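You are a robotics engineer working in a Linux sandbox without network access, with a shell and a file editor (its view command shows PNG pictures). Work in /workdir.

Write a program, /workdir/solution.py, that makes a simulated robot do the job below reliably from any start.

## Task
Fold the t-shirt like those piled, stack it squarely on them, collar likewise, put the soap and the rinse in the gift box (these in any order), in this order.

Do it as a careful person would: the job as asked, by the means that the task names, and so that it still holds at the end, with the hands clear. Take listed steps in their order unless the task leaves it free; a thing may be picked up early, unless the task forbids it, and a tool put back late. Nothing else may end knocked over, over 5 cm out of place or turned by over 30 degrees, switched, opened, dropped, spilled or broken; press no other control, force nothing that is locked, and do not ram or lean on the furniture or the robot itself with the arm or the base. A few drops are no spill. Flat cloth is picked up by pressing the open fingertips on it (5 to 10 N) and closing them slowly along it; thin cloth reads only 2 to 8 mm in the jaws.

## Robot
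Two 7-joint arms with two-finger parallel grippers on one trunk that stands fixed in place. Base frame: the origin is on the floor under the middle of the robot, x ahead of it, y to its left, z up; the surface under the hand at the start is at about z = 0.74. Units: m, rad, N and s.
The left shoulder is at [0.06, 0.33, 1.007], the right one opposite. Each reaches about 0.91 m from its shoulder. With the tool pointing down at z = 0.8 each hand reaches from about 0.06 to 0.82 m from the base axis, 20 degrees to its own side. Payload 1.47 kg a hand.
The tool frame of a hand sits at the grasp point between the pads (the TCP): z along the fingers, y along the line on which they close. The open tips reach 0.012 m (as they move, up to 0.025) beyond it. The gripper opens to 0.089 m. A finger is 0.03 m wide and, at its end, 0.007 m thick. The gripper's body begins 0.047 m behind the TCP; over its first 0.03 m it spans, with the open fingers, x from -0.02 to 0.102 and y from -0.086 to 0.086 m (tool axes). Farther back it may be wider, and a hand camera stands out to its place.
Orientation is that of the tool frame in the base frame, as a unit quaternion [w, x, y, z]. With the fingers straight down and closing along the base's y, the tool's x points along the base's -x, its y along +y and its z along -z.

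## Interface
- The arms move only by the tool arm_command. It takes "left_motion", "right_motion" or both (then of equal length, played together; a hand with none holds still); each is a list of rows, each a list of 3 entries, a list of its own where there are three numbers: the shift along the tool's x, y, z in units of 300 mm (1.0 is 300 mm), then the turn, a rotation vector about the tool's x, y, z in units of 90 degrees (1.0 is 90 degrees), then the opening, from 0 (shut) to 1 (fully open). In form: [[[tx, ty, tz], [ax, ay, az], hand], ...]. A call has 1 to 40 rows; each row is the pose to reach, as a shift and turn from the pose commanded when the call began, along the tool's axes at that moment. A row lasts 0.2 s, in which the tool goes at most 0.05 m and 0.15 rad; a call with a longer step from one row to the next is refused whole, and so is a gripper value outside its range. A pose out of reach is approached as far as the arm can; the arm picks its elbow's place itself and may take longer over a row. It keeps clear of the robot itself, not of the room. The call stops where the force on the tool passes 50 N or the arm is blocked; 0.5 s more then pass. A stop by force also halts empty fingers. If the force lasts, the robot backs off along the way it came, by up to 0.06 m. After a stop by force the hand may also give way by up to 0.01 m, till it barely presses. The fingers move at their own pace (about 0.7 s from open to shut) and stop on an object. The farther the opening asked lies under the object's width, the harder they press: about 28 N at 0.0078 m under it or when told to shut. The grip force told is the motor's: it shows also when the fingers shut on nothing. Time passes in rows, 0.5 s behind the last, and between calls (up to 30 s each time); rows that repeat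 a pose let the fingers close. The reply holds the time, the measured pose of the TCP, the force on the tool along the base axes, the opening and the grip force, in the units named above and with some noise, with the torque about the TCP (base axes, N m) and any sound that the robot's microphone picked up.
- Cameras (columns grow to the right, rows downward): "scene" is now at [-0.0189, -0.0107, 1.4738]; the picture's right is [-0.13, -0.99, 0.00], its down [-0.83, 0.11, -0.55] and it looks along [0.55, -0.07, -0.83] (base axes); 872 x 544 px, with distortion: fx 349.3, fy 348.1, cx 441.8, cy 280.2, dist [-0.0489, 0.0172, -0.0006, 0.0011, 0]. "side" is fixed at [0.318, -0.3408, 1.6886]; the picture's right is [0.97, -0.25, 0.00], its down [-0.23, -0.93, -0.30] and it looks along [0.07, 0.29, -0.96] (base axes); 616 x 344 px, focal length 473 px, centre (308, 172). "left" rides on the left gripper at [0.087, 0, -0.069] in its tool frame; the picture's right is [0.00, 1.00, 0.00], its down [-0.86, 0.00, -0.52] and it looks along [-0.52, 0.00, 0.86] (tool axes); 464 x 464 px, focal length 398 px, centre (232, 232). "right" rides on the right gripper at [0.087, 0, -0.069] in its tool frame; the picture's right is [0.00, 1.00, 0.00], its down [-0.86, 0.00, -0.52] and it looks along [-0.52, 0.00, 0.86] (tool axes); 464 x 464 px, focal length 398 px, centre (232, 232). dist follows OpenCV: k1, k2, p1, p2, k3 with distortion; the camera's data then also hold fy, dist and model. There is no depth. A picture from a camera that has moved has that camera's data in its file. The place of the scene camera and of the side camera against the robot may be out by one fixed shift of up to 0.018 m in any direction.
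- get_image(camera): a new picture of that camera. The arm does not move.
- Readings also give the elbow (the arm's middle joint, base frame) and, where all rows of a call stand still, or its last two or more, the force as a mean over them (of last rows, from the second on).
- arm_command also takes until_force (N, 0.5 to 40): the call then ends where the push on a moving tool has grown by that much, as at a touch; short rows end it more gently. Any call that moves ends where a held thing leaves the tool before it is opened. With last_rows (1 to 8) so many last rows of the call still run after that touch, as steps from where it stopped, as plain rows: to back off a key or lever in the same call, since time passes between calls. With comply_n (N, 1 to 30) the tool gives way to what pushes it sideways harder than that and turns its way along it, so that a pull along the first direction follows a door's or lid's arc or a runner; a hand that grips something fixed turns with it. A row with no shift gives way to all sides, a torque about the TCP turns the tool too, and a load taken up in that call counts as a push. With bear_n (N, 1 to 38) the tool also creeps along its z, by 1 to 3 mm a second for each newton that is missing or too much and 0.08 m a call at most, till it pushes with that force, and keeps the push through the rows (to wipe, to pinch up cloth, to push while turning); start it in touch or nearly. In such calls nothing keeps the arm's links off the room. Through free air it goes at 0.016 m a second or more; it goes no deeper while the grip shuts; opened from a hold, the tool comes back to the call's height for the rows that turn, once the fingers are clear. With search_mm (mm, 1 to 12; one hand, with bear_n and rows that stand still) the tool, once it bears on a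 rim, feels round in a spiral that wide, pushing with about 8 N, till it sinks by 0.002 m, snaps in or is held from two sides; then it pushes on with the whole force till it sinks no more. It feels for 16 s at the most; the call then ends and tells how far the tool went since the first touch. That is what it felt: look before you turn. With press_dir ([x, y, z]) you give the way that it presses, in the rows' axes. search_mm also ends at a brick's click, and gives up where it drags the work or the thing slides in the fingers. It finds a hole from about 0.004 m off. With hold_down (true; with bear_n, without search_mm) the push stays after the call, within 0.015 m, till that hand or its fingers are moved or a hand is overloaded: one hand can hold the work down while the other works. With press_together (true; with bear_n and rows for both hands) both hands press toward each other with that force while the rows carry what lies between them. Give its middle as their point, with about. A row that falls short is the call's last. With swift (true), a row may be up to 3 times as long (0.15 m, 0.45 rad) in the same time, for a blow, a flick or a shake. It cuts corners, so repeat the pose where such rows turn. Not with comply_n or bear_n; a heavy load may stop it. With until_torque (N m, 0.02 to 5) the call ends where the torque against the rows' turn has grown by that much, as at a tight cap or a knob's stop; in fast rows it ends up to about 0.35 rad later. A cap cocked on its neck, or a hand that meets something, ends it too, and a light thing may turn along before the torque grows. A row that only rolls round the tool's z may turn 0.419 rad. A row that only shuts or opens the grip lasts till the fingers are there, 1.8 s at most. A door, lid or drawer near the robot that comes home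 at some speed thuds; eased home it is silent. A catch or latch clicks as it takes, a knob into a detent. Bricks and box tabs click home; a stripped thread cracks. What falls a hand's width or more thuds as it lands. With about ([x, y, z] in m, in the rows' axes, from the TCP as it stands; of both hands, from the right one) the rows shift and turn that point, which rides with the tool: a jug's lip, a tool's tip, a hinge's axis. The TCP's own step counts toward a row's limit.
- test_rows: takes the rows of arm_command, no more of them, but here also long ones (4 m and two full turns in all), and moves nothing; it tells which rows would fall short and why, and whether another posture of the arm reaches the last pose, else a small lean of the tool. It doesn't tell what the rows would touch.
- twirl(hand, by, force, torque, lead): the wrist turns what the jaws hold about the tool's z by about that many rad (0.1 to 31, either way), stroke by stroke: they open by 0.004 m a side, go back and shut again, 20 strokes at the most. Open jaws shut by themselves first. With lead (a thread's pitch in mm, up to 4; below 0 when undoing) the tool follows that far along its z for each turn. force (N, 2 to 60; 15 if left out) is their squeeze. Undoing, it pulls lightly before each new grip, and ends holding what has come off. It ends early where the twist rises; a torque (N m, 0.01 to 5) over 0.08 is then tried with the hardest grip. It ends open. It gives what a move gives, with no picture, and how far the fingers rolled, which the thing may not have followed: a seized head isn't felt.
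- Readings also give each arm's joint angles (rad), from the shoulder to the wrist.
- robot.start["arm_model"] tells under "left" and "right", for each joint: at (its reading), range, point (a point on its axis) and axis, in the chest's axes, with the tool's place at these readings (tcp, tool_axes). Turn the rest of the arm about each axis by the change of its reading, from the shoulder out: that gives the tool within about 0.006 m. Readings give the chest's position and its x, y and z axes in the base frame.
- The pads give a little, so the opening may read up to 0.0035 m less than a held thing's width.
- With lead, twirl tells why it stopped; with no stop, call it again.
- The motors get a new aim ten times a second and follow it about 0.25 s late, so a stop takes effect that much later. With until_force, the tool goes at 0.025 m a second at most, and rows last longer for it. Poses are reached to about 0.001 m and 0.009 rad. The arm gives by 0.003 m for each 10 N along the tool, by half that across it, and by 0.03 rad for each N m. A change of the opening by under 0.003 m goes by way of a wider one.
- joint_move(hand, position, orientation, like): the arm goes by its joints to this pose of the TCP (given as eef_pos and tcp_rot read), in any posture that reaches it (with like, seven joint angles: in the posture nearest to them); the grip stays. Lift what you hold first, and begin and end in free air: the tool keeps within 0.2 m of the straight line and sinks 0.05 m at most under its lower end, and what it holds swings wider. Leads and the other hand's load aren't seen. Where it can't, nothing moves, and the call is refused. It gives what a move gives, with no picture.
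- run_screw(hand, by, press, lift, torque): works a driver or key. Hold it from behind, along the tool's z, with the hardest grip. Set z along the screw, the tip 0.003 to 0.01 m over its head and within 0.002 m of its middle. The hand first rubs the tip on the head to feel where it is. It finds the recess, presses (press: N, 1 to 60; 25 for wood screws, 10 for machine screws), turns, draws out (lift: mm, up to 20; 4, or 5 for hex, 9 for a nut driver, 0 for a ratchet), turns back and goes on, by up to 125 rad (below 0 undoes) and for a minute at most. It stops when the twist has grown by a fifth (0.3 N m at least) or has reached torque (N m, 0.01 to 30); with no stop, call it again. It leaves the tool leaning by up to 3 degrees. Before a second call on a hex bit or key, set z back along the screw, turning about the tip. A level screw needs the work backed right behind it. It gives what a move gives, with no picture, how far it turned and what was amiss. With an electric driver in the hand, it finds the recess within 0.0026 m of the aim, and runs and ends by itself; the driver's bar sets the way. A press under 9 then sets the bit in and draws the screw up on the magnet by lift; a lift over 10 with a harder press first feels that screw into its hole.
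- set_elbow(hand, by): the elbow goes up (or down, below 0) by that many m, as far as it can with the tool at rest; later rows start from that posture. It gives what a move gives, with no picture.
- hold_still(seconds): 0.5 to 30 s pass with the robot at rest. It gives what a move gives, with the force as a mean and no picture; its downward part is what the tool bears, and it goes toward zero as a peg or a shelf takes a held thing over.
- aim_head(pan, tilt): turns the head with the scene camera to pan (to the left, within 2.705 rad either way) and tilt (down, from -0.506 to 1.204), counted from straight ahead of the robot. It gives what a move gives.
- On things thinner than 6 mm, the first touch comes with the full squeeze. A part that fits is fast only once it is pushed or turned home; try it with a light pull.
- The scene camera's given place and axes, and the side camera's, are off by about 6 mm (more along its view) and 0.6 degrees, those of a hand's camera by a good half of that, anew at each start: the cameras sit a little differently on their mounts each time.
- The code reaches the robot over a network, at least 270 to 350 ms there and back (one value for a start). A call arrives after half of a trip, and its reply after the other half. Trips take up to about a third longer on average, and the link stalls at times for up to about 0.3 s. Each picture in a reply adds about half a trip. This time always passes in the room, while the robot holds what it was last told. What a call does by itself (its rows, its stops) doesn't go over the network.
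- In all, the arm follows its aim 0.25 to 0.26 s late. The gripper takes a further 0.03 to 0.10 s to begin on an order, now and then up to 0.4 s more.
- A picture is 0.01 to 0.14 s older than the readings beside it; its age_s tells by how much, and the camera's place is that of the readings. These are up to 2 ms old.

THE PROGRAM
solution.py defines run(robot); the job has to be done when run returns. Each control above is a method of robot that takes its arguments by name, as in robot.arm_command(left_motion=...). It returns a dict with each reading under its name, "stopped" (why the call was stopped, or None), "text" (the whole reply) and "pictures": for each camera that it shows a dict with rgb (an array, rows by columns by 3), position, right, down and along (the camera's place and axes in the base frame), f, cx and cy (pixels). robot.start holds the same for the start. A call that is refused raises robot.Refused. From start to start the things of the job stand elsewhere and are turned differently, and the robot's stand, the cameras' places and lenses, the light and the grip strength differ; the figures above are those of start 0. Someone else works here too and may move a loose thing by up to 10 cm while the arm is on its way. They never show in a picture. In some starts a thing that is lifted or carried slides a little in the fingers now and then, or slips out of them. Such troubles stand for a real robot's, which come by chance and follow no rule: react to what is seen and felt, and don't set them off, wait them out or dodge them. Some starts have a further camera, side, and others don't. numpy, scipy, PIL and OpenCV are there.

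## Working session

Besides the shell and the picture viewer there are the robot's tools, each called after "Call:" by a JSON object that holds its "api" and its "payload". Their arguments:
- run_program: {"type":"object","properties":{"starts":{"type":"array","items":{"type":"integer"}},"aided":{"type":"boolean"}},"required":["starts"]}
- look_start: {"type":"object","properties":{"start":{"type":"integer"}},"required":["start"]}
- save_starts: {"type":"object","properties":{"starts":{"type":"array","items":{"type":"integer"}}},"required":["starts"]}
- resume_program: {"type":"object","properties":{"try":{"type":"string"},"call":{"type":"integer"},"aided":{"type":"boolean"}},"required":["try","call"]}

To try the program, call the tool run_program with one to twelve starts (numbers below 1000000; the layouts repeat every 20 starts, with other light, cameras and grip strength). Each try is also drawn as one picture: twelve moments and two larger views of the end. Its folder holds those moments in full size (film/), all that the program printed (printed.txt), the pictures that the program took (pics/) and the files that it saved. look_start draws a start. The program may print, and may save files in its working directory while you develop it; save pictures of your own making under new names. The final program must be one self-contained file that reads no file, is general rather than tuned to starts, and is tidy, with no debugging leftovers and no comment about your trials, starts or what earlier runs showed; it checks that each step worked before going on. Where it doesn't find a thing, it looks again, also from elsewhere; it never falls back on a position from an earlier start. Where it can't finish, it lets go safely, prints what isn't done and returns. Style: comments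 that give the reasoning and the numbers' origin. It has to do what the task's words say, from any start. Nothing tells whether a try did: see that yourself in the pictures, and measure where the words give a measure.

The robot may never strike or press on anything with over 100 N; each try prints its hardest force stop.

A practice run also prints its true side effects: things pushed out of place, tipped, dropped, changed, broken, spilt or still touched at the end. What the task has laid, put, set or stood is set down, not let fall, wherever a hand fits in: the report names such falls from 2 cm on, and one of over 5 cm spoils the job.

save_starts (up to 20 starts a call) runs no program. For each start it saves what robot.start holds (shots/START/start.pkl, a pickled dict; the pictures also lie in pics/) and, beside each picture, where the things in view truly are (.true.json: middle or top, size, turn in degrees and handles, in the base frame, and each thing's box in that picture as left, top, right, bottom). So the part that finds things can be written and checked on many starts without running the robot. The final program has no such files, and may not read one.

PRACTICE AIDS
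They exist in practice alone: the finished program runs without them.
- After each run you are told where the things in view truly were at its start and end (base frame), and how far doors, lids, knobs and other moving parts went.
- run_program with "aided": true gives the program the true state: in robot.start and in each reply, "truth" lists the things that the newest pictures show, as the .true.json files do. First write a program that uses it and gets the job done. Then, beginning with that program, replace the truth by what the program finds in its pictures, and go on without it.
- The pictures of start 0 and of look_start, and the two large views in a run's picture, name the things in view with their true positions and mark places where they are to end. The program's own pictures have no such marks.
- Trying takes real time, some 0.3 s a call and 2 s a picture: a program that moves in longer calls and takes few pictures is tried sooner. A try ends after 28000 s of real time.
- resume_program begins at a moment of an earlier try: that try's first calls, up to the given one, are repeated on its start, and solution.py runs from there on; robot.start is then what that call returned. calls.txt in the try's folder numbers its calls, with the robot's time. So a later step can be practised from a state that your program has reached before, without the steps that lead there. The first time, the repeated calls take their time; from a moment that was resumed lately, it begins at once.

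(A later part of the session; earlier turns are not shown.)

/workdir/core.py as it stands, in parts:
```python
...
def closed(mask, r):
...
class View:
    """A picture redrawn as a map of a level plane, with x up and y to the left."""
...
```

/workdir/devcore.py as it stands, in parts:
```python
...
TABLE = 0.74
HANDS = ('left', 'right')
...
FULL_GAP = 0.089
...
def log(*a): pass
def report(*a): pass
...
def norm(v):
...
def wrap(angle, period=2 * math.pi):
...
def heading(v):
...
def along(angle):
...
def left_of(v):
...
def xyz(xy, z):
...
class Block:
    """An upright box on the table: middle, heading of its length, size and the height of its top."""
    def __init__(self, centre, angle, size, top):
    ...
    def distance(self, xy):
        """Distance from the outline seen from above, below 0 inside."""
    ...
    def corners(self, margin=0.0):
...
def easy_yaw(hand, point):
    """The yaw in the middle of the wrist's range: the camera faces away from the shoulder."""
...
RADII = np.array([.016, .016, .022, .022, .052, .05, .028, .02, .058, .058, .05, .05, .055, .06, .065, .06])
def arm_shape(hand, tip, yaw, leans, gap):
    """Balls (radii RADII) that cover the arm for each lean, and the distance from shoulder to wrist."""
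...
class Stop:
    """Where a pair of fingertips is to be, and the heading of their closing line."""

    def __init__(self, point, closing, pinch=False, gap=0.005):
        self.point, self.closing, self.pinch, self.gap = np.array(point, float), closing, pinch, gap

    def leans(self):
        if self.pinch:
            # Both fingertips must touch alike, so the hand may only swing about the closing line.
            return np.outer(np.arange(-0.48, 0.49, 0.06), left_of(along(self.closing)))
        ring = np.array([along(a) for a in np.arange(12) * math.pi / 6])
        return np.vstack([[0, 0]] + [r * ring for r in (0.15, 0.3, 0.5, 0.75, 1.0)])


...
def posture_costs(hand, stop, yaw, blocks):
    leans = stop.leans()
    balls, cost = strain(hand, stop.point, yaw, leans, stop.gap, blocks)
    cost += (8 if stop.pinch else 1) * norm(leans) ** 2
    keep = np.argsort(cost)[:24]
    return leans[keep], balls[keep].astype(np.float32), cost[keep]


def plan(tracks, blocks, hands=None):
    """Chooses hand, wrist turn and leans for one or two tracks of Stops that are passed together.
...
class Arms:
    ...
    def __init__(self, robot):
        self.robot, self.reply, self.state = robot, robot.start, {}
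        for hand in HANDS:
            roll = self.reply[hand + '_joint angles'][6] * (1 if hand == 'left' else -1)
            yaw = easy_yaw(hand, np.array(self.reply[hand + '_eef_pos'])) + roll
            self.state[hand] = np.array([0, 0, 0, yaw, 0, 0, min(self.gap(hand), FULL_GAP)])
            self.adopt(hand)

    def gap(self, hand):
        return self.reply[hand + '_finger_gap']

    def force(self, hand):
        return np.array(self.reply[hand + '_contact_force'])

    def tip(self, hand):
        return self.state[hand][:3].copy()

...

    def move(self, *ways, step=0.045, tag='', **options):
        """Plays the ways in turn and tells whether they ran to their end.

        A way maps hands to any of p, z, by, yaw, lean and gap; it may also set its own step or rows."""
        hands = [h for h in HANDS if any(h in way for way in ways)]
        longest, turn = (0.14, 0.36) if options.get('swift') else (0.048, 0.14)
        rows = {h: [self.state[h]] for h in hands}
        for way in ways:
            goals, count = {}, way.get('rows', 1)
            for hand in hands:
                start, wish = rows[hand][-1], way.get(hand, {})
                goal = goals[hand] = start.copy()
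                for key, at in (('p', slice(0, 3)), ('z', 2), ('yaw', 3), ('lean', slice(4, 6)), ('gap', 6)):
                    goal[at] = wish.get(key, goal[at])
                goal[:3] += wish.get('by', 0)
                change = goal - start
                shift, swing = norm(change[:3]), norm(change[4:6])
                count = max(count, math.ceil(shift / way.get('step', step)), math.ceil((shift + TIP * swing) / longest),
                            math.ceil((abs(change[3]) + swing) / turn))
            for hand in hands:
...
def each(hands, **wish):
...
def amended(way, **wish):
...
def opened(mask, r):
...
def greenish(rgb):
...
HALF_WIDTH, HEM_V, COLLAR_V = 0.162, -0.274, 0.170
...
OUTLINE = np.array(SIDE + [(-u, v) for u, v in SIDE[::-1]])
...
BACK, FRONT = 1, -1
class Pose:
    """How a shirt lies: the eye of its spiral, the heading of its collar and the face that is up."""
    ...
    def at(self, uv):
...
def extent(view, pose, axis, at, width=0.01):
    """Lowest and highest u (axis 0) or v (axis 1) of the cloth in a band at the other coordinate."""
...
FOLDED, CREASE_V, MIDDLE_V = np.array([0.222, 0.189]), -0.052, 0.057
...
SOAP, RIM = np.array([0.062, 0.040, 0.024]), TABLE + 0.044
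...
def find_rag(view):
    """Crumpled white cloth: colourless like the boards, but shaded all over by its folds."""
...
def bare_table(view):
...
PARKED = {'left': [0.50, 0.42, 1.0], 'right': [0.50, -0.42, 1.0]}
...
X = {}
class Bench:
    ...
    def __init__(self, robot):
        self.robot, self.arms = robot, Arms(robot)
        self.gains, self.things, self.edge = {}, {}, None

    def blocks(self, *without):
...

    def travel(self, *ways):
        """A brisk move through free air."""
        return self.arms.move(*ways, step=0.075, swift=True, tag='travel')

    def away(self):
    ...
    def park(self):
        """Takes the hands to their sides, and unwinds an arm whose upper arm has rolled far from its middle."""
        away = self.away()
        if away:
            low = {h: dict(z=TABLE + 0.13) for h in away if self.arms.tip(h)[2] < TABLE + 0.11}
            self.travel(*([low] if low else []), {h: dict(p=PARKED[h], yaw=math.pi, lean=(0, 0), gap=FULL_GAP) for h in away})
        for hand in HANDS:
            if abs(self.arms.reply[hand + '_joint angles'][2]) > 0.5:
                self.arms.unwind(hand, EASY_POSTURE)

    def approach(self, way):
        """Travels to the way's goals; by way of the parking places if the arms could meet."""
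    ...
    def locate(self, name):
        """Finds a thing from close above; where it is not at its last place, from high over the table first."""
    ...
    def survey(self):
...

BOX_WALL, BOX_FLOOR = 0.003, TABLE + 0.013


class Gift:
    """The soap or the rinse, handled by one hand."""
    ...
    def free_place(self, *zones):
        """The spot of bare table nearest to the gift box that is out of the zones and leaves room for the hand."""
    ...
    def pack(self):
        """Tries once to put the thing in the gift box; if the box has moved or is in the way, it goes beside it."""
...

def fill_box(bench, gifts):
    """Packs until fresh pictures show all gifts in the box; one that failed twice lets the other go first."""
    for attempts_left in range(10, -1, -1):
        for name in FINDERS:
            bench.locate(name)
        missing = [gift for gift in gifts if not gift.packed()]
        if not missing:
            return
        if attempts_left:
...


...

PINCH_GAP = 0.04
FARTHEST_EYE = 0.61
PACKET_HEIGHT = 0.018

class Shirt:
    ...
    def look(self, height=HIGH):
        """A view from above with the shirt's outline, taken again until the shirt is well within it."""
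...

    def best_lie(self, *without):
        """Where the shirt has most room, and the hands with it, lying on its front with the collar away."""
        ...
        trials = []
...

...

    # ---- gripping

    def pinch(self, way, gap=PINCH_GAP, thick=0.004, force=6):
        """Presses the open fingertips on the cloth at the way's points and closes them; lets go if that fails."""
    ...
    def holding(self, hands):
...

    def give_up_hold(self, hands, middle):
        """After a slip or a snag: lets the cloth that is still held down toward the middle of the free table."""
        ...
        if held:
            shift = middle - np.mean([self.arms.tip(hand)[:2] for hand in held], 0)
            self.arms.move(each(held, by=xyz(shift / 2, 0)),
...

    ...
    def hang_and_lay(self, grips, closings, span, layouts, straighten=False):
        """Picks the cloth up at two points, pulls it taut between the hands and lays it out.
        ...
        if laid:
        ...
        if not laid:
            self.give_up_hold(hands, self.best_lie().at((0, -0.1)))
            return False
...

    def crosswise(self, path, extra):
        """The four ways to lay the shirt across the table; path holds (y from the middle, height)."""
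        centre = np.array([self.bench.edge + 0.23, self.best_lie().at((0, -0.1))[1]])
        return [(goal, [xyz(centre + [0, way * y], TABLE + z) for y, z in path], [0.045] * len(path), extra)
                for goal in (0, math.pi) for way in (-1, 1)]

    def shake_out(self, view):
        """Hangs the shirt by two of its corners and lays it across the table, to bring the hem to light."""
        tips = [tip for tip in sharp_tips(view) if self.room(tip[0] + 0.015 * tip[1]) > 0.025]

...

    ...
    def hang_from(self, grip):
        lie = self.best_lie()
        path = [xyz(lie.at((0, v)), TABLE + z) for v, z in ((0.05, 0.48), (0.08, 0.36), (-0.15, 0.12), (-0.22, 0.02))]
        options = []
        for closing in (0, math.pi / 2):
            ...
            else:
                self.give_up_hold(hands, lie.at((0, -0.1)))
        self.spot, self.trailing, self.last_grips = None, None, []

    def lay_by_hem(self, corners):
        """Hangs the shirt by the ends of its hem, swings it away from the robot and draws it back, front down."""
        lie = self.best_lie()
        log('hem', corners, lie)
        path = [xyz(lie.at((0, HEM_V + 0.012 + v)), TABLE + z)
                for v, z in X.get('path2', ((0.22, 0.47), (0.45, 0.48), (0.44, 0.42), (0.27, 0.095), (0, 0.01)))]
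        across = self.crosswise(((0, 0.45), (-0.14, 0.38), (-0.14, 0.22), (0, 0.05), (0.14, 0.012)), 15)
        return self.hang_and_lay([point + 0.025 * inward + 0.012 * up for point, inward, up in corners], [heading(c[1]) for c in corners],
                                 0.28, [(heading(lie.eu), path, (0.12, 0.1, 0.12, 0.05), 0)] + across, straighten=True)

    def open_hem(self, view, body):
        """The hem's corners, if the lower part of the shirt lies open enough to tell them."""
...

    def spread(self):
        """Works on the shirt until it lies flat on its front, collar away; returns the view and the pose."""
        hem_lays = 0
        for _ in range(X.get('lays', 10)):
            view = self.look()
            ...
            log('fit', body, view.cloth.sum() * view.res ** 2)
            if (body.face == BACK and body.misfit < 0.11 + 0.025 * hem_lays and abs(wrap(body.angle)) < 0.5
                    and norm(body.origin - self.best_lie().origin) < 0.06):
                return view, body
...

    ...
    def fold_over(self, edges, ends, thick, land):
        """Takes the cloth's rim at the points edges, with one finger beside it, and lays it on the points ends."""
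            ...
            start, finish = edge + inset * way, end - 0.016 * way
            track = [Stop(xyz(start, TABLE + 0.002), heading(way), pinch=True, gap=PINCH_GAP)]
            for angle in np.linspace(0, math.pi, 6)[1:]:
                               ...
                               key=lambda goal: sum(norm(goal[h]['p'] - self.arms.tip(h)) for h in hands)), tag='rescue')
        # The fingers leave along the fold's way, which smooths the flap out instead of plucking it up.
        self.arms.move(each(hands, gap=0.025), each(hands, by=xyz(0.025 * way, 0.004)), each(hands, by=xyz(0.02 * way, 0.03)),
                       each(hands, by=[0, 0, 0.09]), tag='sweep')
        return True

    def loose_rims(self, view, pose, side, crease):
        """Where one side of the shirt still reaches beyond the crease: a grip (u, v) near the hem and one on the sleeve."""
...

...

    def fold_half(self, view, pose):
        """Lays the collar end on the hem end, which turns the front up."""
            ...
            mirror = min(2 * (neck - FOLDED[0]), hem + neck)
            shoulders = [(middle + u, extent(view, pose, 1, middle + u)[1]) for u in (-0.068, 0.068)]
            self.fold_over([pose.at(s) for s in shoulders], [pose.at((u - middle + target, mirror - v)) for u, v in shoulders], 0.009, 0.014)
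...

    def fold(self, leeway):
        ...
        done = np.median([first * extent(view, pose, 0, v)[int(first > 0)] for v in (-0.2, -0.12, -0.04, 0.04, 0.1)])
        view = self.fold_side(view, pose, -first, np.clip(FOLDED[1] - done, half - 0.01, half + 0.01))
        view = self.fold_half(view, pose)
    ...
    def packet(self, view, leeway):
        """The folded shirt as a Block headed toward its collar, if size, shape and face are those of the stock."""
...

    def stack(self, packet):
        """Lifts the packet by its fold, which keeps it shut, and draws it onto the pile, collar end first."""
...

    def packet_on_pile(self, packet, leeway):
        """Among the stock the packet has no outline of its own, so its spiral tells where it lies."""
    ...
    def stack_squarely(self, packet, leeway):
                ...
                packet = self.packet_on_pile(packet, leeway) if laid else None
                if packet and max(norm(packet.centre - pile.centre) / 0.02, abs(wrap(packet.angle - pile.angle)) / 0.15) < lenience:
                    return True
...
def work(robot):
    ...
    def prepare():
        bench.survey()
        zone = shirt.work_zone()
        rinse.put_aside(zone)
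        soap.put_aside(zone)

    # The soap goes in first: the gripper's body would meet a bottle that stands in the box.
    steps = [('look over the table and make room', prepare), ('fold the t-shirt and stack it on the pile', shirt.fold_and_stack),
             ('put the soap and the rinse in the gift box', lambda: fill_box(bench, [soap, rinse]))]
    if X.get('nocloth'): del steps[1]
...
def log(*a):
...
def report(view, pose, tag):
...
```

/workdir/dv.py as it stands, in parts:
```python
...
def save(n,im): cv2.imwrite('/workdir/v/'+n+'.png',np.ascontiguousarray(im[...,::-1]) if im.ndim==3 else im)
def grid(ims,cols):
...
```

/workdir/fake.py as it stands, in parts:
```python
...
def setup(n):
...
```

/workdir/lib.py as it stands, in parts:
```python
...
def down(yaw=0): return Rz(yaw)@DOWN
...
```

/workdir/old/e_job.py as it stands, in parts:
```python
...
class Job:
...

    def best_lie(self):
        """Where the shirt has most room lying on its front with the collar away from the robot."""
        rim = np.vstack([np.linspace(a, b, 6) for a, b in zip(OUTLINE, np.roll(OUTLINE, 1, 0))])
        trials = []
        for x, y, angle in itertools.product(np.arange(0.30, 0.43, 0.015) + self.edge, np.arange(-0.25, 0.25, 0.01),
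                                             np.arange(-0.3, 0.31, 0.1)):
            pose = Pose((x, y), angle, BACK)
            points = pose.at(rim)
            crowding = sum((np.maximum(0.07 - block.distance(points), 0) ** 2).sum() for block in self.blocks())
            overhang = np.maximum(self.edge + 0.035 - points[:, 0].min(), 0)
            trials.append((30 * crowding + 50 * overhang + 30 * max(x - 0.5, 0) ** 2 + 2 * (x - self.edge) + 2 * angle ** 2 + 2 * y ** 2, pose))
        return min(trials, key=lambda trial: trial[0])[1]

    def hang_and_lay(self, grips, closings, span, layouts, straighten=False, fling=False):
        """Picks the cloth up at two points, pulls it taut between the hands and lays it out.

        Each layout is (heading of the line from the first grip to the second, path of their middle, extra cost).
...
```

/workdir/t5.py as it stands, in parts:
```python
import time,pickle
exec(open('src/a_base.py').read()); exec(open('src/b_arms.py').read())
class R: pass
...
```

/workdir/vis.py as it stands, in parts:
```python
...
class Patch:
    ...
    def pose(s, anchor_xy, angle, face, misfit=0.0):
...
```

```bash
cd /workdir; mkdir -p old/v10 && cp src/*.py old/v10/; python - <<'E'
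import re
def sub(f,a,b,n=1):
    s=open(f).read(); assert s.count(a)>=1,(f,a); open(f,'w').write(s.replace(a,b) if n==0 else s.replace(a,b,n))
f='src/b_arms.py'
sub(f,'''    def __init__(self, point, closing, pinch=False, gap=0.005):
        self.point, self.closing, self.pinch, self.gap = np.array(point, float), closing, pinch, gap

    def leans(self):
        if self.pinch:
            # Both fingertips must touch alike, so the hand may only swing about the closing line.
            return np.outer(np.arange(-0.48, 0.49, 0.06), left_of(along(self.closing)))
        ring = np.array([along(a) for a in np.arange(12) * math.pi / 6])
        return np.vstack([[0, 0]] + [r * ring for r in (0.15, 0.3, 0.5, 0.75, 1.0)])
''','''    def __init__(self, point, closing, pinch=False, gap=0.005, tilt=0.0):
        self.point, self.closing, self.pinch, self.gap, self.tilt = np.array(point, float), closing, pinch, gap, tilt

    def leans(self, hand):
        if self.pinch:
            # Both fingertips must touch, so the hand may only swing about the closing line; tilt lifts the finger ahead.
            return np.outer(np.arange(-0.48, 0.49, 0.06), left_of(along(self.closing))) + self.tilt * along(self.closing)
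        ring = np.array([along(easy_yaw(hand, self.point) + a) for a in np.arange(12) * math.pi / 6])
        return np.vstack([[0, 0]] + [r * ring for r in (0.15, 0.3, 0.45, 0.6, 0.8, 1.0, 1.25)])
''')
sub(f,"leans = stop.leans()","leans = stop.leans(hand)")
sub(f,'''    def move(self, *ways, step=0.045, tag='', **options):
        """Plays the ways in turn and tells whether they ran to their end.

        A way maps hands to any of p, z, by, yaw, lean and gap; it may also set its own step or rows."""
        hands = [h for h in HANDS if any(h in way for way in ways)]
        longest, turn = (0.14, 0.36) if options.get('swift') else (0.048, 0.14)
        rows = {h: [self.state[h]] for h in hands}
        for way in ways:
            goals, count = {}, way.get('rows', 1)
            for hand in hands:
''','''    def rows(self, ways, step, swift):
        """The states that both hands pass, row by row.

        A way maps hands to any of p, z, by, yaw, lean and gap; it may also set its own step or rows."""
        longest, turn = (0.14, 0.36) if swift else (0.048, 0.14)
        rows = {h: [self.state[h]] for h in HANDS}
        for way in ways:
            goals, count = {}, way.get('rows', 1)
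            for hand in HANDS:
''')
sub(f,'''            for hand in hands:
                rows[hand] += list(np.linspace(rows[hand][-1], goals[hand], count + 1)[1:])
''','''            for hand in HANDS:
                rows[hand] += list(np.linspace(rows[hand][-1], goals[hand], count + 1)[1:])
        return rows

    def nearest_approach(self, ways):
        """How close the arms would come to each other on these ways."""
        left, right = (np.array([arm_shape(hand, row[:3], row[3], row[None, 4:6], row[6])[0][0] for row in rows[1:]])
                       for hand, rows in self.rows(ways, 0.045, False).items())
        return (norm(left[:, :, None] - right[:, None]) - RADII[:, None] - RADII).min()

    def move(self, *ways, step=0.045, tag='', **options):
        """Plays the ways in turn and tells whether they ran to their end."""
        hands, rows = [h for h in HANDS if any(h in way for way in ways)], self.rows(ways, step, options.get('swift'))
''')
f='src/e_bench.py'
sub(f,'''    def travel(self, *ways):
        """A brisk move through free air."""
        return self.arms.move(*ways, step=0.075, swift=True, tag='travel')
''','''    def travel(self, way, first=()):
        """A brisk move through free air; the hands go one after the other if together they could meet."""
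        routes = [[way]]
        if len(way) == 2:
            turns, shifts = ({h: {k: v for k, v in goal.items() if (k == 'yaw') == turning} for h, goal in way.items()}
                             for turning in (True, False))
            routes += [[{a: way[a]}, {b: way[b]}] for a, b in (HANDS, HANDS[::-1])] + [[turns, shifts], [shifts, turns]]
        route = max(routes, key=lambda route: min(self.arms.nearest_approach([*first, *route]), 0.022))
        return self.arms.move(*first, *route, step=0.075, swift=True, tag='travel')
''')
sub(f,"self.travel(*([low] if low else []), {h: dict(p=PARKED[h], yaw=math.pi, lean=(0, 0), gap=FULL_GAP) for h in away})",
      "self.travel({h: dict(p=PARKED[h], yaw=math.pi, lean=(0, 0), gap=FULL_GAP) for h in away}, [low] if low else [])")
sub(f,'''    def travel(self''','''    def lane(self):
        """From and to which y the table is free between gift box and pile, whose board stands out by 0.02 m."""
        return self.things['gift box'].corners()[:, 1].max(), self.things['pile'].corners(0.015)[:, 1].min()

    def travel(self''')

f='src/g_shirt.py'
s=open(f).read()
a=s.index("    def best_lie"); b=s.index("    # ---- gripping")
s=s[:a]+'''    def best_lie(self):
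        """Where the shirt is to be folded: on its front, in the middle of the lane, with the collar toward the robot.

        Folded in half from there it heads like the pile. Its hem goes as far out as the hands work well."""
        right, left = self.bench.lane()
        spare = max((left - right - 0.54) / 2, 0)
        middle = (left + right) / 2
        return Pose((np.clip(self.bench.edge + 0.47, X.get('hem', 0.73), 0.80) + HEM_V, middle - np.clip(middle, -spare, spare)), math.pi, BACK)

    def middle(self):
        return np.array([self.bench.edge + 0.24, self.best_lie().origin[1]])

    def work_zone(self):
        return Block(self.best_lie().at((0, -0.04)), 0, (0.58, 0.54), TABLE)

'''+s[b:]
s=s.replace("FARTHEST_EYE = 0.61\n","GRIP_SPACING = 0.136\n")
s=s.replace('''    def give_up_hold(self, hands, middle):''','''    def sweep_off(self, hands, way):
        """Lets go of a rim and leaves outward, which smooths the cloth out instead of plucking it up."""
        self.arms.move(each(hands, gap=0.025), each(hands, by=xyz(0.025 * way, 0.004)), each(hands, by=xyz(0.02 * way, 0.03)),
                       each(hands, by=[0, 0, 0.09]), tag='sweep')

    def give_up_hold(self, hands):''')
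s=s.replace("shift = middle - np.mean","shift = self.middle() - np.mean")
s=s.replace("self.give_up_hold(hands, self.best_lie().at((0, -0.1)))","self.give_up_hold(hands)").replace("self.give_up_hold(hands, lie.at((0, -0.1)))","self.give_up_hold(hands)")
s=s.replace('''        # The fingers leave along the fold's way, which smooths the flap out instead of plucking it up.
        self.arms.move(each(hands, gap=0.025), each(hands, by=xyz(0.025 * way, 0.004)), each(hands, by=xyz(0.02 * way, 0.03)),
                       each(hands, by=[0, 0, 0.09]), tag='sweep')
''','''        self.sweep_off(hands, way)
''')
a=s.index("    def crosswise"); b=s.index("    def shake_out")
s=s[:a]+'''    def crosswise(self, path, extra):
        """The ways to lay the shirt across the table; path holds (y from the middle, height)."""
        right, left = self.bench.lane()
        limit = (left - right) / 2 - 0.035
        return [(goal, [xyz(self.middle() + [ahead, way * min(y, limit)], TABLE + z) for y, z in path], [0.045] * len(path), extra + 10 * abs(ahead))
                for goal in (0, math.pi) for way in (-1, 1) for ahead in (0, -0.025, 0.05)]

'''+s[b:]
s=s.replace('''        lie = self.best_lie()
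        path = [xyz(lie.at((0, v)), TABLE + z) for v, z in ((0.05, 0.48), (0.08, 0.36), (-0.15, 0.12), (-0.22, 0.02))]
''','''        path = [xyz(self.middle() + [x, 0], TABLE + z) for x, z in ((-0.14, 0.52), (-0.12, 0.4), (0.14, 0.12), (0.2, 0.02))]
''')
a=s.index("    def lay_by_hem"); b=s.index("    def open_hem")
s=s[:a]+'''    def lay_by_hem(self, corners):
        """Hangs the shirt by the ends of its hem close to the robot and draws it out over the table, front down."""
        lie = self.best_lie()
        log('hem', corners, lie)
        course = X.get('path2', ((0.52, 0.47, 0), (0.47, 0.40, 0.045), (0.10, 0.05, 0.045), (0, 0.01, 0.03)))
        path = [xyz(lie.at((0, HEM_V + 0.012 + v)), TABLE + z) for v, z, _ in course]
        across = self.crosswise(((0, 0.45), (-0.14, 0.38), (-0.14, 0.22), (0, 0.05), (0.14, 0.012)), 20)
        return self.hang_and_lay([point + 0.025 * inward + 0.012 * up for point, inward, up in corners], [heading(c[1]) for c in corners],
                                 0.28, [(heading(lie.eu), path, [step for _, _, step in course[1:]], 0)] + across, straighten=True)

'''+s[b:]
s=s.replace('''lies flat on its front, collar away; returns''','''lies flat on its front at the best lie; returns''')
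s=s.replace('''        hem_lays = 0
''','''        hem_lays, lie = 0, self.best_lie()
''')
s=s.replace('''abs(wrap(body.angle)) < 0.5
                    and norm(body.origin - self.best_lie().origin) < 0.06):''','''abs(wrap(body.angle - lie.angle)) < 0.3
                    and norm(body.origin - lie.origin) < 0.05):''')
s=s.replace("track = [Stop(xyz(start, TABLE + 0.002), heading(way), pinch=True, gap=PINCH_GAP)]","track = [Stop(xyz(start, TABLE + 0.002), heading(way), pinch=True, gap=PINCH_GAP, tilt=11 * thick)]")
a=s.index("    def loose_rims"); b=s.index("    def fold_half")
s=s[:a]+'''    def loose_rims(self, view, pose, side, beyond):
        """Where one side of the shirt reaches beyond a line: a grip (u, v) near the hem and one on the sleeve."""
        uv = pose.uv(view.outline)
        low = uv[np.argmax(np.where(uv[:, 1] < -0.12, side * uv[:, 0] - 1.3 * uv[:, 1], -9)), 1] + 0.022
        high = np.clip(uv[np.argmax(np.where(np.abs(uv[:, 1] - 0.06) < 0.08, side * uv[:, 0], -9)), 1] - 0.012, 0.02, 0.10)
        rims = []
        for best, shifts in ((low, np.arange(0, 0.09, 0.006)), (high, np.arange(-0.06, 0.061, 0.006))):
            # Where a rim lies too near to the box or the pile, the grip moves along it or in from it.
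            trials = [(2 * inside + abs(shift) - 2 * side * u, (u - side * inside, best + shift))
                      for shift in shifts for u in [extent(view, pose, 0, best + shift)[int(side > 0)]] for inside in np.arange(0, 0.08, 0.005)]
            places = np.array([place for _, place in sorted(trials)])
            grips = pose.at(places - [side * 0.014, 0])
            free = places[(side * places[:, 0] > beyond) & (self.room(grips) > 0.03) & (grips[:, 0] < FARTHEST_PINCH)]
            if len(free):
                rims.append(free[0])
        return rims

    def fold_side(self, view, pose, side, crease):
        """Folds one side in at u = side * crease, and again what still stands out by much."""
        for margin in (0.025, 0.04, 0.04):
            rims = self.loose_rims(view, pose, side, crease + margin)
            if not rims:
                break
            aim = side * (crease + X.get('roll', 0.005))
            self.fold_over([pose.at(rim) for rim in rims], [pose.at((2 * aim - u, v)) for u, v in rims], 0.004, 0.008)
            view = self.look()
            report(view, pose, 'side')
        return view

'''+s[b:]
s=s.replace("GRIP_SPACING = 0.136\n","GRIP_SPACING = 0.136\nFARTHEST_PINCH = 0.76\n")
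s=s.replace("for u in (-0.068, 0.068)]","for u in (-GRIP_SPACING / 2, GRIP_SPACING / 2)]")
s=s.replace("np.clip(FOLDED[1] - done, half - 0.01, half + 0.01)","np.clip(FOLDED[1] - done, half - 0.015, half + 0.005)")
a=s.index("    def stack(self"); b=s.index("    def packet_on_pile")
s=s[:a]+'''    def plan_carry(self, packet, angle, beyond, short):
        """The hands' ways with the packet, to lie at this heading and so much short of the pile's middle.

        It hangs down so far beyond the pile's far edge before it is drawn back over it."""
        pile, base, inset = self.bench.things['pile'], packet.top - PACKET_HEIGHT, CARRY_GAP / 2 - 0.007
        reach, turn = packet.size[0] - inset, wrap(angle - packet.angle)
        grip = packet.centre - along(packet.angle) * (packet.size[0] / 2 - inset)
        goal = pile.centre - along(angle) * (packet.size[0] / 2 - inset + short - X.get('ahead', 0.008))
        rise = [xyz(grip + along(packet.angle) * reach * d, base + 0.002 + reach * h) for d, h in ((0, 0), (0.08, 0.3), (0.35, 0.8))]
        flight = [xyz(xy, pile.top + reach + 0.03) for xy in np.linspace(grip + 0.6 * reach * along(packet.angle),
                                                                         goal + (reach - 0.008 + beyond) * along(angle), 3)]
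        arc = (((reach - 0.008 + beyond) / reach, 0.8), (0.65, 0.65), (0.25, 0.3), (0.08, 0.08)) if beyond else ((0.9, 0.97), (0.6, 0.78), (0.25, 0.42), (0.06, 0.1))
        fall = [xyz(goal + along(angle) * reach * d, pile.top + 0.008 + reach * h) for d, h in (*arc, (0, 0))]
        headings = packet.angle + turn * np.array([0, 0, 0, 0, 0.5] + [1] * 6)
        return plan([[Stop(point + xyz(side * GRIP_SPACING * left_of(along(a)), 0), a, *((True, CARRY_GAP, 0.2) if point is rise[0] else ()))
                      for point, a in zip(rise + flight + fall, headings)] for side in (0.5, -0.5)], self.bench.blocks())

    def stack(self, packet):
        """Lifts the packet by the ends of its fold, which keeps it shut and flat, and draws it onto the pile.

        Where the far hand falls short, the packet is let down directly, then a little askew or short."""
        pile, options = self.bench.things['pile'], []
        for (beyond, short, extra), skew in itertools.product(((0.03, 0, 0), (0, 0, 4), (0, 0.012, 9)), (0, -0.06, 0.06, -0.12, 0.12)):
            option = self.plan_carry(packet, pile.angle + skew, beyond, short)
            if option:
                options.append((option[0] + extra + 600 * skew ** 2, *option[1:], (beyond, short, skew)))
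        cost, ways, hands, what = min(options, key=lambda option: option[0])
        log('carry plan', round(cost, 2), hands, what)
        if not self.pinch(ways[0], CARRY_GAP, PACKET_HEIGHT):
            return False
        if self.arms.move(*ways[1:6], tag='carry') and len(self.holding(hands)) == 2 and self.arms.move(*ways[6:], step=0.03, tag='lay'):
            self.sweep_off(hands, -along(pile.angle))
            return True
        self.give_up_hold(hands)
        return False

'''+s[b:]
s=s.replace("PINCH_GAP = 0.04\n","PINCH_GAP, CARRY_GAP = 0.04, 0.05\n")
s=s.replace("max(norm(packet.centre - pile.centre) / 0.02, abs(wrap(packet.angle - pile.angle)) / 0.15)","max(norm(packet.centre - pile.centre) / 0.025, abs(wrap(packet.angle - pile.angle)) / 0.17)")
open(f,'w').write(s)

f='src/f_gifts.py'
sub(f,'''def fill_box(bench''','''def box_parking(bench):
    """The nearest place for the gift box that leaves a lane wide enough for the shirt, or None if there is no need or no place."""
    box, (right, left), view = bench.things['gift box'], bench.lane(), bench.beside_box
    if left - right > NARROW_LANE:
        return None
    table = cv2.convexHull(view.grid[opened(bare_table(view) | greenish(view.rgb), 6)].astype(np.float32))
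    options = []
    for shift in itertools.product(np.arange(-0.2, 0.21, 0.01), np.arange(-0.25, -0.02, 0.01)):
        moved = Block(box.centre + shift, box.angle, box.size, box.top)
        if (moved.corners()[:, 0].min() > bench.edge + 0.02 and all(cv2.pointPolygonTest(table, tuple(c), True) > 0.01 for c in moved.corners())
                and all(min(moved.distance(b.corners()).min(), b.distance(moved.corners()).min()) > 0.02 for b in bench.blocks('gift box'))):
            options.append((norm(shift) + 5 * max(WIDE_LANE - (left - right - shift[1]), 0), tuple(moved.centre)))
    return np.array(min(options)[1]) if options else None


def move_box(bench, goal):
    """Carries the empty gift box by the middle of one wall, until a fresh picture shows it at the goal."""
    arms = bench.arms
    for _ in range(4):
        box = bench.locate('gift box')
        if norm(goal - box.centre) < 0.015:
            return True
        options, others = [], bench.blocks('gift box')
        for axis, side in itertools.product((0, 1), (-1, 1)):
            wall = box.centre + side * box.axes[axis] * (box.size[axis] - BOX_WALL) / 2
            track = [Stop(xyz(xy, TABLE + 0.022), heading(box.axes[axis]), pinch=True, gap=0.03) for xy in (wall, wall + goal - box.centre)]
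            cost, ways, hands = plan([track], others)
            room = min(block.distance(stop.point) for block in others for stop in track)
            # A long wall is nearer to the box's middle, so the box sags less.
            options.append((cost + 100 * max(0.04 - room, 0) + (axis == 0), ways[0], hands[0]))
        _, way, hand = min(options, key=lambda option: option[0])
        path = np.linspace(box.centre, goal, 8)
        lift = max([0.02] + [block.top - TABLE + 0.015 for block in others if block.distance(path).min() < box.size[0] / 2 + 0.01])
        bench.approach(amended(way, z=TABLE + 0.13, gap=0.03))
        arms.move({hand: dict(z=RIM + 0.012)}, tag='box')
        if arms.move(way, step=0.005, until_force=4, tag='box') and arms.move({hand: dict(gap=0)}, tag='box'):
            arms.move({hand: dict(by=[0, 0, lift])}, {hand: dict(by=xyz(goal - box.centre, 0))}, step=0.02, tag='box')
            arms.move({hand: dict(z=TABLE + 0.035)}, {hand: dict(z=TABLE + 0.008), 'step': 0.002}, step=0.005, until_force=2.5, tag='box')
        arms.move({hand: dict(gap=0.02)}, tag='box')
        arms.move({hand: dict(z=TABLE + 0.14)}, tag='box')
    return False


def fill_box(bench''')
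sub(f,"BOX_WALL, BOX_FLOOR = 0.003, TABLE + 0.013\n","BOX_WALL, BOX_FLOOR = 0.003, TABLE + 0.013\nNARROW_LANE, WIDE_LANE = 0.425, 0.48\n")
f='src/h_run.py'
sub(f,'''        bench.survey()
''','''        bench.survey()
        bench.box_home, parking = bench.things['gift box'].centre, box_parking(bench)
        log('box parking', bench.lane(), parking)
        if parking is None:
            bench.box_home = None
        else:
            move_box(bench, parking)
''')
sub(f,'''    # The soap goes''','''    def pack():
        if bench.box_home is not None and not move_box(bench, bench.box_home):
            print('The gift box could not be put back in its place.')
        fill_box(bench, [soap, rinse])

    # The soap goes''')
sub(f,"lambda: fill_box(bench, [soap, rinse])","pack")
sub('src/e_bench.py',"self.gains, self.things, self.edge = {}, {}, None","self.gains, self.things, self.edge, self.beside_box, self.box_home = {}, {}, None, None, None")
E
sh mk.sh; cat > t3.py <<'E'
from fake import *
import devcore,time
os.makedirs('/tmp/f',exist_ok=True)
L=[]
devcore.log=lambda *a: L.append(a) if isinstance(a[0],str) else None
ims=[]
for n in range(20):
    r,b,D,T=setup(n); sh=Shirt(b)
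    rag=find_rag(b.beside_box)
    if rag: b.things['rag']=rag
    lane=b.lane(); pk=box_parking(b); v=b.beside_box; im=img(v)
    def draw(bl,c): cv2.polylines(im,[np.array([pt(v,q) for q in bl.corners()])],True,c,1)
    for bl in b.blocks(): draw(bl,(255,255,0))
    if pk is not None: b.things['gift box'].centre=pk; draw(b.things['gift box'],(255,0,0))
    lie=sh.best_lie(); z=sh.work_zone(); draw(z,(0,255,255)); s=''
    for name in ('rinse','soap'):
        g=Gift(b,name)
        if z.distance(b.things[name].centre)<0.03:
            p=g.free_place(z); s+=f' {name}->{None if p is None else np.round(p,2)}'
            if p is not None: b.things[name].centre=p; draw(b.things[name],(255,0,0))
    cv2.polylines(im,[np.array([pt(v,q) for q in lie.at(OUTLINE)])],True,(255,255,255),1)
    ims.append(lab(im,str(n)))
    Shirt.pinch=lambda *a,**k: False
    L.clear(); t=time.time()
    sh.stack(Block(lie.at((0,-0.163)),0,FOLDED,TABLE+0.018)); t=time.time()-t
    for side in (-1,1):
        rims=[(side*0.162,max(-0.252,lie.origin[0]-0.76)),(side*0.2,0.06)]
        sh.fold_over([lie.at(r) for r in rims],[lie.at((side*0.2-u,v)) for u,v in rims],0.004,0.008)
    sh.fold_over([lie.at((u,0.157)) for u in (-.068,.068)],[lie.at((u,-0.261)) for u in (-.068,.068)],0.009,0.014)
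    for sgn in (1,-1):
      for fl in (1,-1):
        m=sh.middle(); cs=[(m+[fl*k*0.16,sgn*0.16],np.array([-fl*k,0.]),np.array([0,-sgn*1.])) for k in (-1,1)]
        sh.lay_by_hem(cs)
    print(n,'lane %.3f'%(lane[1]-lane[0]),pk if pk is None else np.round(pk,2),np.round(lie.origin,2),s,'| carry',L[0][1],L[0][3],'%.1fs'%t,'| folds',[float(l[1]) for l in L if l[0]=='fold plan'],'| lay',[(float(l[1][0]),float(min(l[1][1:]))) for l in L if l[0]=='lay plan'])
save('a',grid(ims,5))
E
python t3.py; rm -f log.txt
```

```text
0 lane 0.472 None [0.46 0.  ]  rinse->[ 0.35 -0.43] | carry 3.84 (0.03, 0, 0) 6.4s | folds [1.27, 1.03, 0.54] | lay [(0.22, 20.47), (0.33, 20.47), (0.21, 20.47), (0.22, 20.47)]
1 lane 0.461 None [0.46 0.05]  rinse->[ 0.44 -0.38] soap->[ 0.32 -0.46] | carry 24.46 (0, 0.012, -0.06) 6.8s | folds [1.41, 1.03, 0.65] | lay [(0.3, 20.86), (2.09, 20.86), (0.21, 20.73), (0.21, 20.73)]
2 lane 0.414 [ 0.43 -0.46] [ 0.5  -0.16]  rinse->[ 0.45 -0.59] soap->None | carry 1.94 (0.03, 0, 0) 6.7s | folds [16.05, 2.97, 1.92] | lay [(0.43, 21.27), (0.41, 21.27), (34.25, 21.88), (1.07, 21.88)]
3 lane 0.538 None [0.46 0.03]  soap->[ 0.39 -0.43] | carry 5.16 (0.03, 0, 0) 6.6s | folds [0.99, 1.03, 0.54] | lay [(0.27, 20.72), (1.28, 20.72), (0.44, 20.65), (0.24, 20.65)]
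4 lane 0.429 None [ 0.46 -0.03]  soap->[ 0.36 -0.44] | carry 2.64 (0.03, 0, 0) 6.6s | folds [1.44, 5.11, 0.54] | lay [(0.21, 20.47), (0.16, 20.47), (0.72, 20.45), (0.22, 20.45)]
5 lane 0.473 None [0.46 0.1 ]  rinse->[ 0.36 -0.34] soap->[ 0.35 -0.47] | carry 5.38 (0.03, 0, 0) 6.7s | folds [0.95, 1.14, 1.58] | lay [(1.07, 20.76), (3.35, 20.76), (0.19, 20.47), (0.21, 20.47)]
6 lane 0.473 None [0.46 0.03]  rinse->[ 0.36 -0.4 ] | carry 4.02 (0.03, 0, 0) 6.7s | folds [1.34, 1.03, 0.54] | lay [(0.22, 20.45), (0.58, 20.45), (0.16, 20.47), (0.21, 20.47)]
7 lane 0.540 None [ 0.5  -0.07]  rinse->[ 0.46 -0.53] | carry 2.93 (0.03, 0, 0) 6.6s | folds [2.15, 2.44, 0.62] | lay [(0.35, 21.41), (1.08, 21.41), (21.45, 21.35), (0.63, 21.35)]
8 lane 0.473 None [ 0.46 -0.03]  soap->[ 0.63 -0.37] | carry 3.71 (0.03, 0, 0) 6.8s | folds [1.3, 0.99, 0.54] | lay [(0.21, 20.47), (0.16, 20.47), (0.58, 20.45), (0.22, 20.45)]
9 lane 0.399 [ 0.45 -0.48] [ 0.5  -0.17]  rinse->[ 0.45 -0.61] soap->None | carry 3.89 (0.03, 0, 0) 6.6s | folds [21.34, 1.22, 2.24] | lay [(0.53, 21.08), (0.45, 21.08), (38.13, 22.04), (1.21, 22.04)]
10 lane 0.469 None [ 0.46 -0.09]  rinse->[ 0.66 -0.43] soap->None | carry 1.58 (0.03, 0, 0) 6.8s | folds [1.38, 1.55, 1.22] | lay [(0.21, 20.4), (0.22, 20.4), (2.52, 20.62), (1.23, 20.62)]
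11 lane 0.339 [ 0.34 -0.27] [0.46 0.04]  soap->[ 0.36 -0.4 ] | carry 4.02 (0.03, 0, 0) 6.7s | folds [1.06, 1.03, 0.55] | lay [(0.26, 20.51), (0.92, 20.51), (0.16, 20.47), (0.21, 20.47)]
12 lane 0.496 None [0.46 0.02]  rinse->[ 0.4  -0.42] soap->[ 0.52 -0.52] | carry 4.3 (0.03, 0, 0) 6.5s | folds [0.98, 1.03, 0.54] | lay [(0.25, 20.7), (1.28, 20.7), (0.44, 20.65), (0.24, 20.65)]
13 lane 0.430 None [0.46 0.01]  | carry 1.96 (0.03, 0, 0) 6.6s | folds [1.4, 7.02, 0.54] | lay [(0.22, 20.47), (0.33, 20.47), (0.21, 20.49), (0.22, 20.49)]
14 lane 0.341 [ 0.5  -0.47] [ 0.5  -0.15]  rinse->[ 0.37 -0.51] soap->[ 0.5  -0.61] | carry 1.79 (0.03, 0, 0) 6.6s | folds [12.23, 1.27, 1.75] | lay [(0.28, 21.13), (0.28, 21.13), (32.67, 21.83), (0.92, 21.83)]
15 lane 0.441 None [ 0.46 -0.03]  soap->[ 0.36 -0.44] | carry 1.74 (0.03, 0, 0) 6.3s | folds [1.44, 6.68, 0.54] | lay [(0.21, 20.47), (0.27, 20.47), (0.72, 20.45), (0.22, 20.45)]
16 lane 0.480 None [ 0.53 -0.03]  rinse->[ 0.52 -0.47] | carry 9.31 (0, 0, 0) 6.2s | folds [3.46, 3.21, 0.7] | lay [(0.55, 22.43), (18.38, 22.43), (30.78, 22.1), (0.75, 22.1)]
17 lane 0.402 [ 0.35 -0.42] [ 0.46 -0.12]  rinse->[ 0.35 -0.55] soap->[ 0.44 -0.59] | carry 2.57 (0.03, 0, 0) 6.2s | folds [1.01, 0.84, 2.1] | lay [(0.21, 20.51), (0.19, 20.51), (4.77, 20.89), (0.48, 20.89)]
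18 lane 0.424 [ 0.41 -0.35] [ 0.46 -0.04]  rinse->[ 0.44 -0.47] soap->[ 0.31 -0.48] | carry 3.85 (0.03, 0, 0) 6.3s | folds [1.08, 0.99, 0.54] | lay [(0.21, 20.76), (0.29, 20.76), (1.65, 20.74), (0.3, 20.74)]
19 lane 0.472 None [ 0.46 -0.01]  rinse->[ 0.36 -0.43] soap->[ 0.44 -0.54] | carry 3.84 (0.03, 0, 0) 6.3s | folds [1.44, 1.75, 0.54] | lay [(0.22, 20.5), (0.21, 20.5), (0.33, 20.47), (0.22, 20.47)]
```

View /workdir/v/a.png

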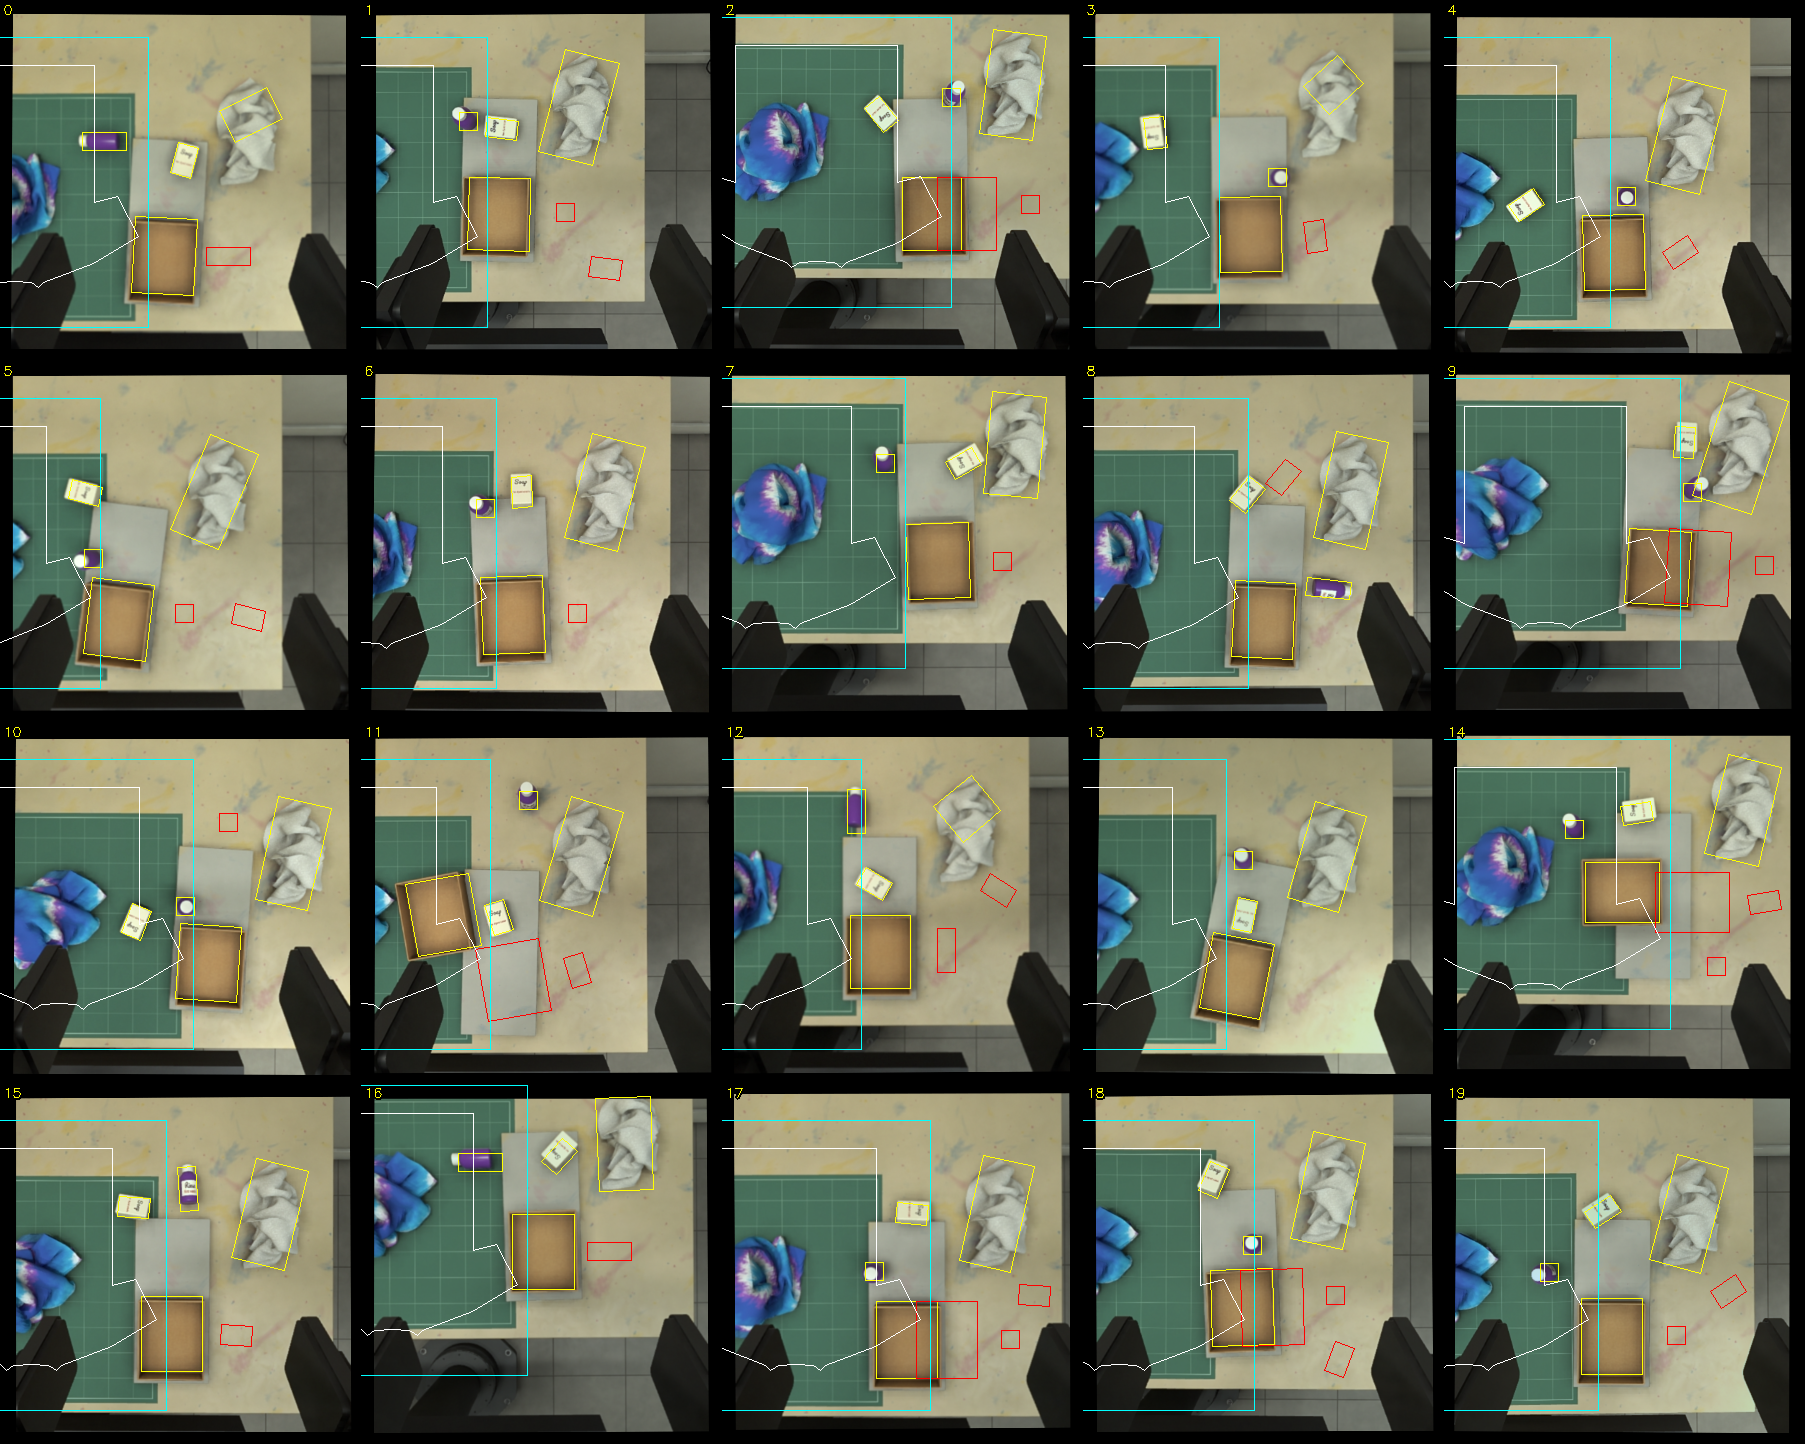

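```bash
cd /workdir; cat > t4.py <<'E'
from fake import *
ims=[]
for n in (10,13,19,2,9,0,3,12,8,1):
    D,T,p=survey(n); v=View(D['R'],(0.5,-0.4))
    m=bare_table(v); im=img(v); im[~closed(m,5)]//=3; ims.append(lab(im,str(n)))
    if n in(10,13,19):
        for q in ((0.28,-0.55),(0.33,-0.52),(0.4,-0.5)):
            x,y=pt(v,q); print(n,q,np.round(v.rgb[y,x]),round(float(v.red[y,x]),2),round(float(v.green[y,x]),2), D['R']['gain'].round(2))
save('a',grid(ims,5))
E
python t4.py
```

```text
10 (0.28, -0.55) [31. 31. 25.] 1.2 1.21 [1.04 1.2  1.23]
10 (0.33, -0.52) [194. 178. 154.] 1.25 1.15 [1.04 1.2  1.23]
10 (0.4, -0.5) [203. 197. 162.] 1.25 1.21 [1.04 1.2  1.23]
13 (0.28, -0.55) [194. 206. 173.] 1.11 1.18 [0.83 0.91 0.89]
13 (0.33, -0.52) [211. 218. 179.] 1.17 1.21 [0.83 0.91 0.89]
13 (0.4, -0.5) [192. 185. 154.] 1.23 1.19 [0.83 0.91 0.89]
19 (0.28, -0.55) [195. 199. 167.] 1.16 1.19 [0.77 0.89 0.97]
19 (0.33, -0.52) [195. 194. 164.] 1.18 1.18 [0.77 0.89 0.97]
19 (0.4, -0.5) [179. 170. 145.] 1.22 1.16 [0.77 0.89 0.97]
```

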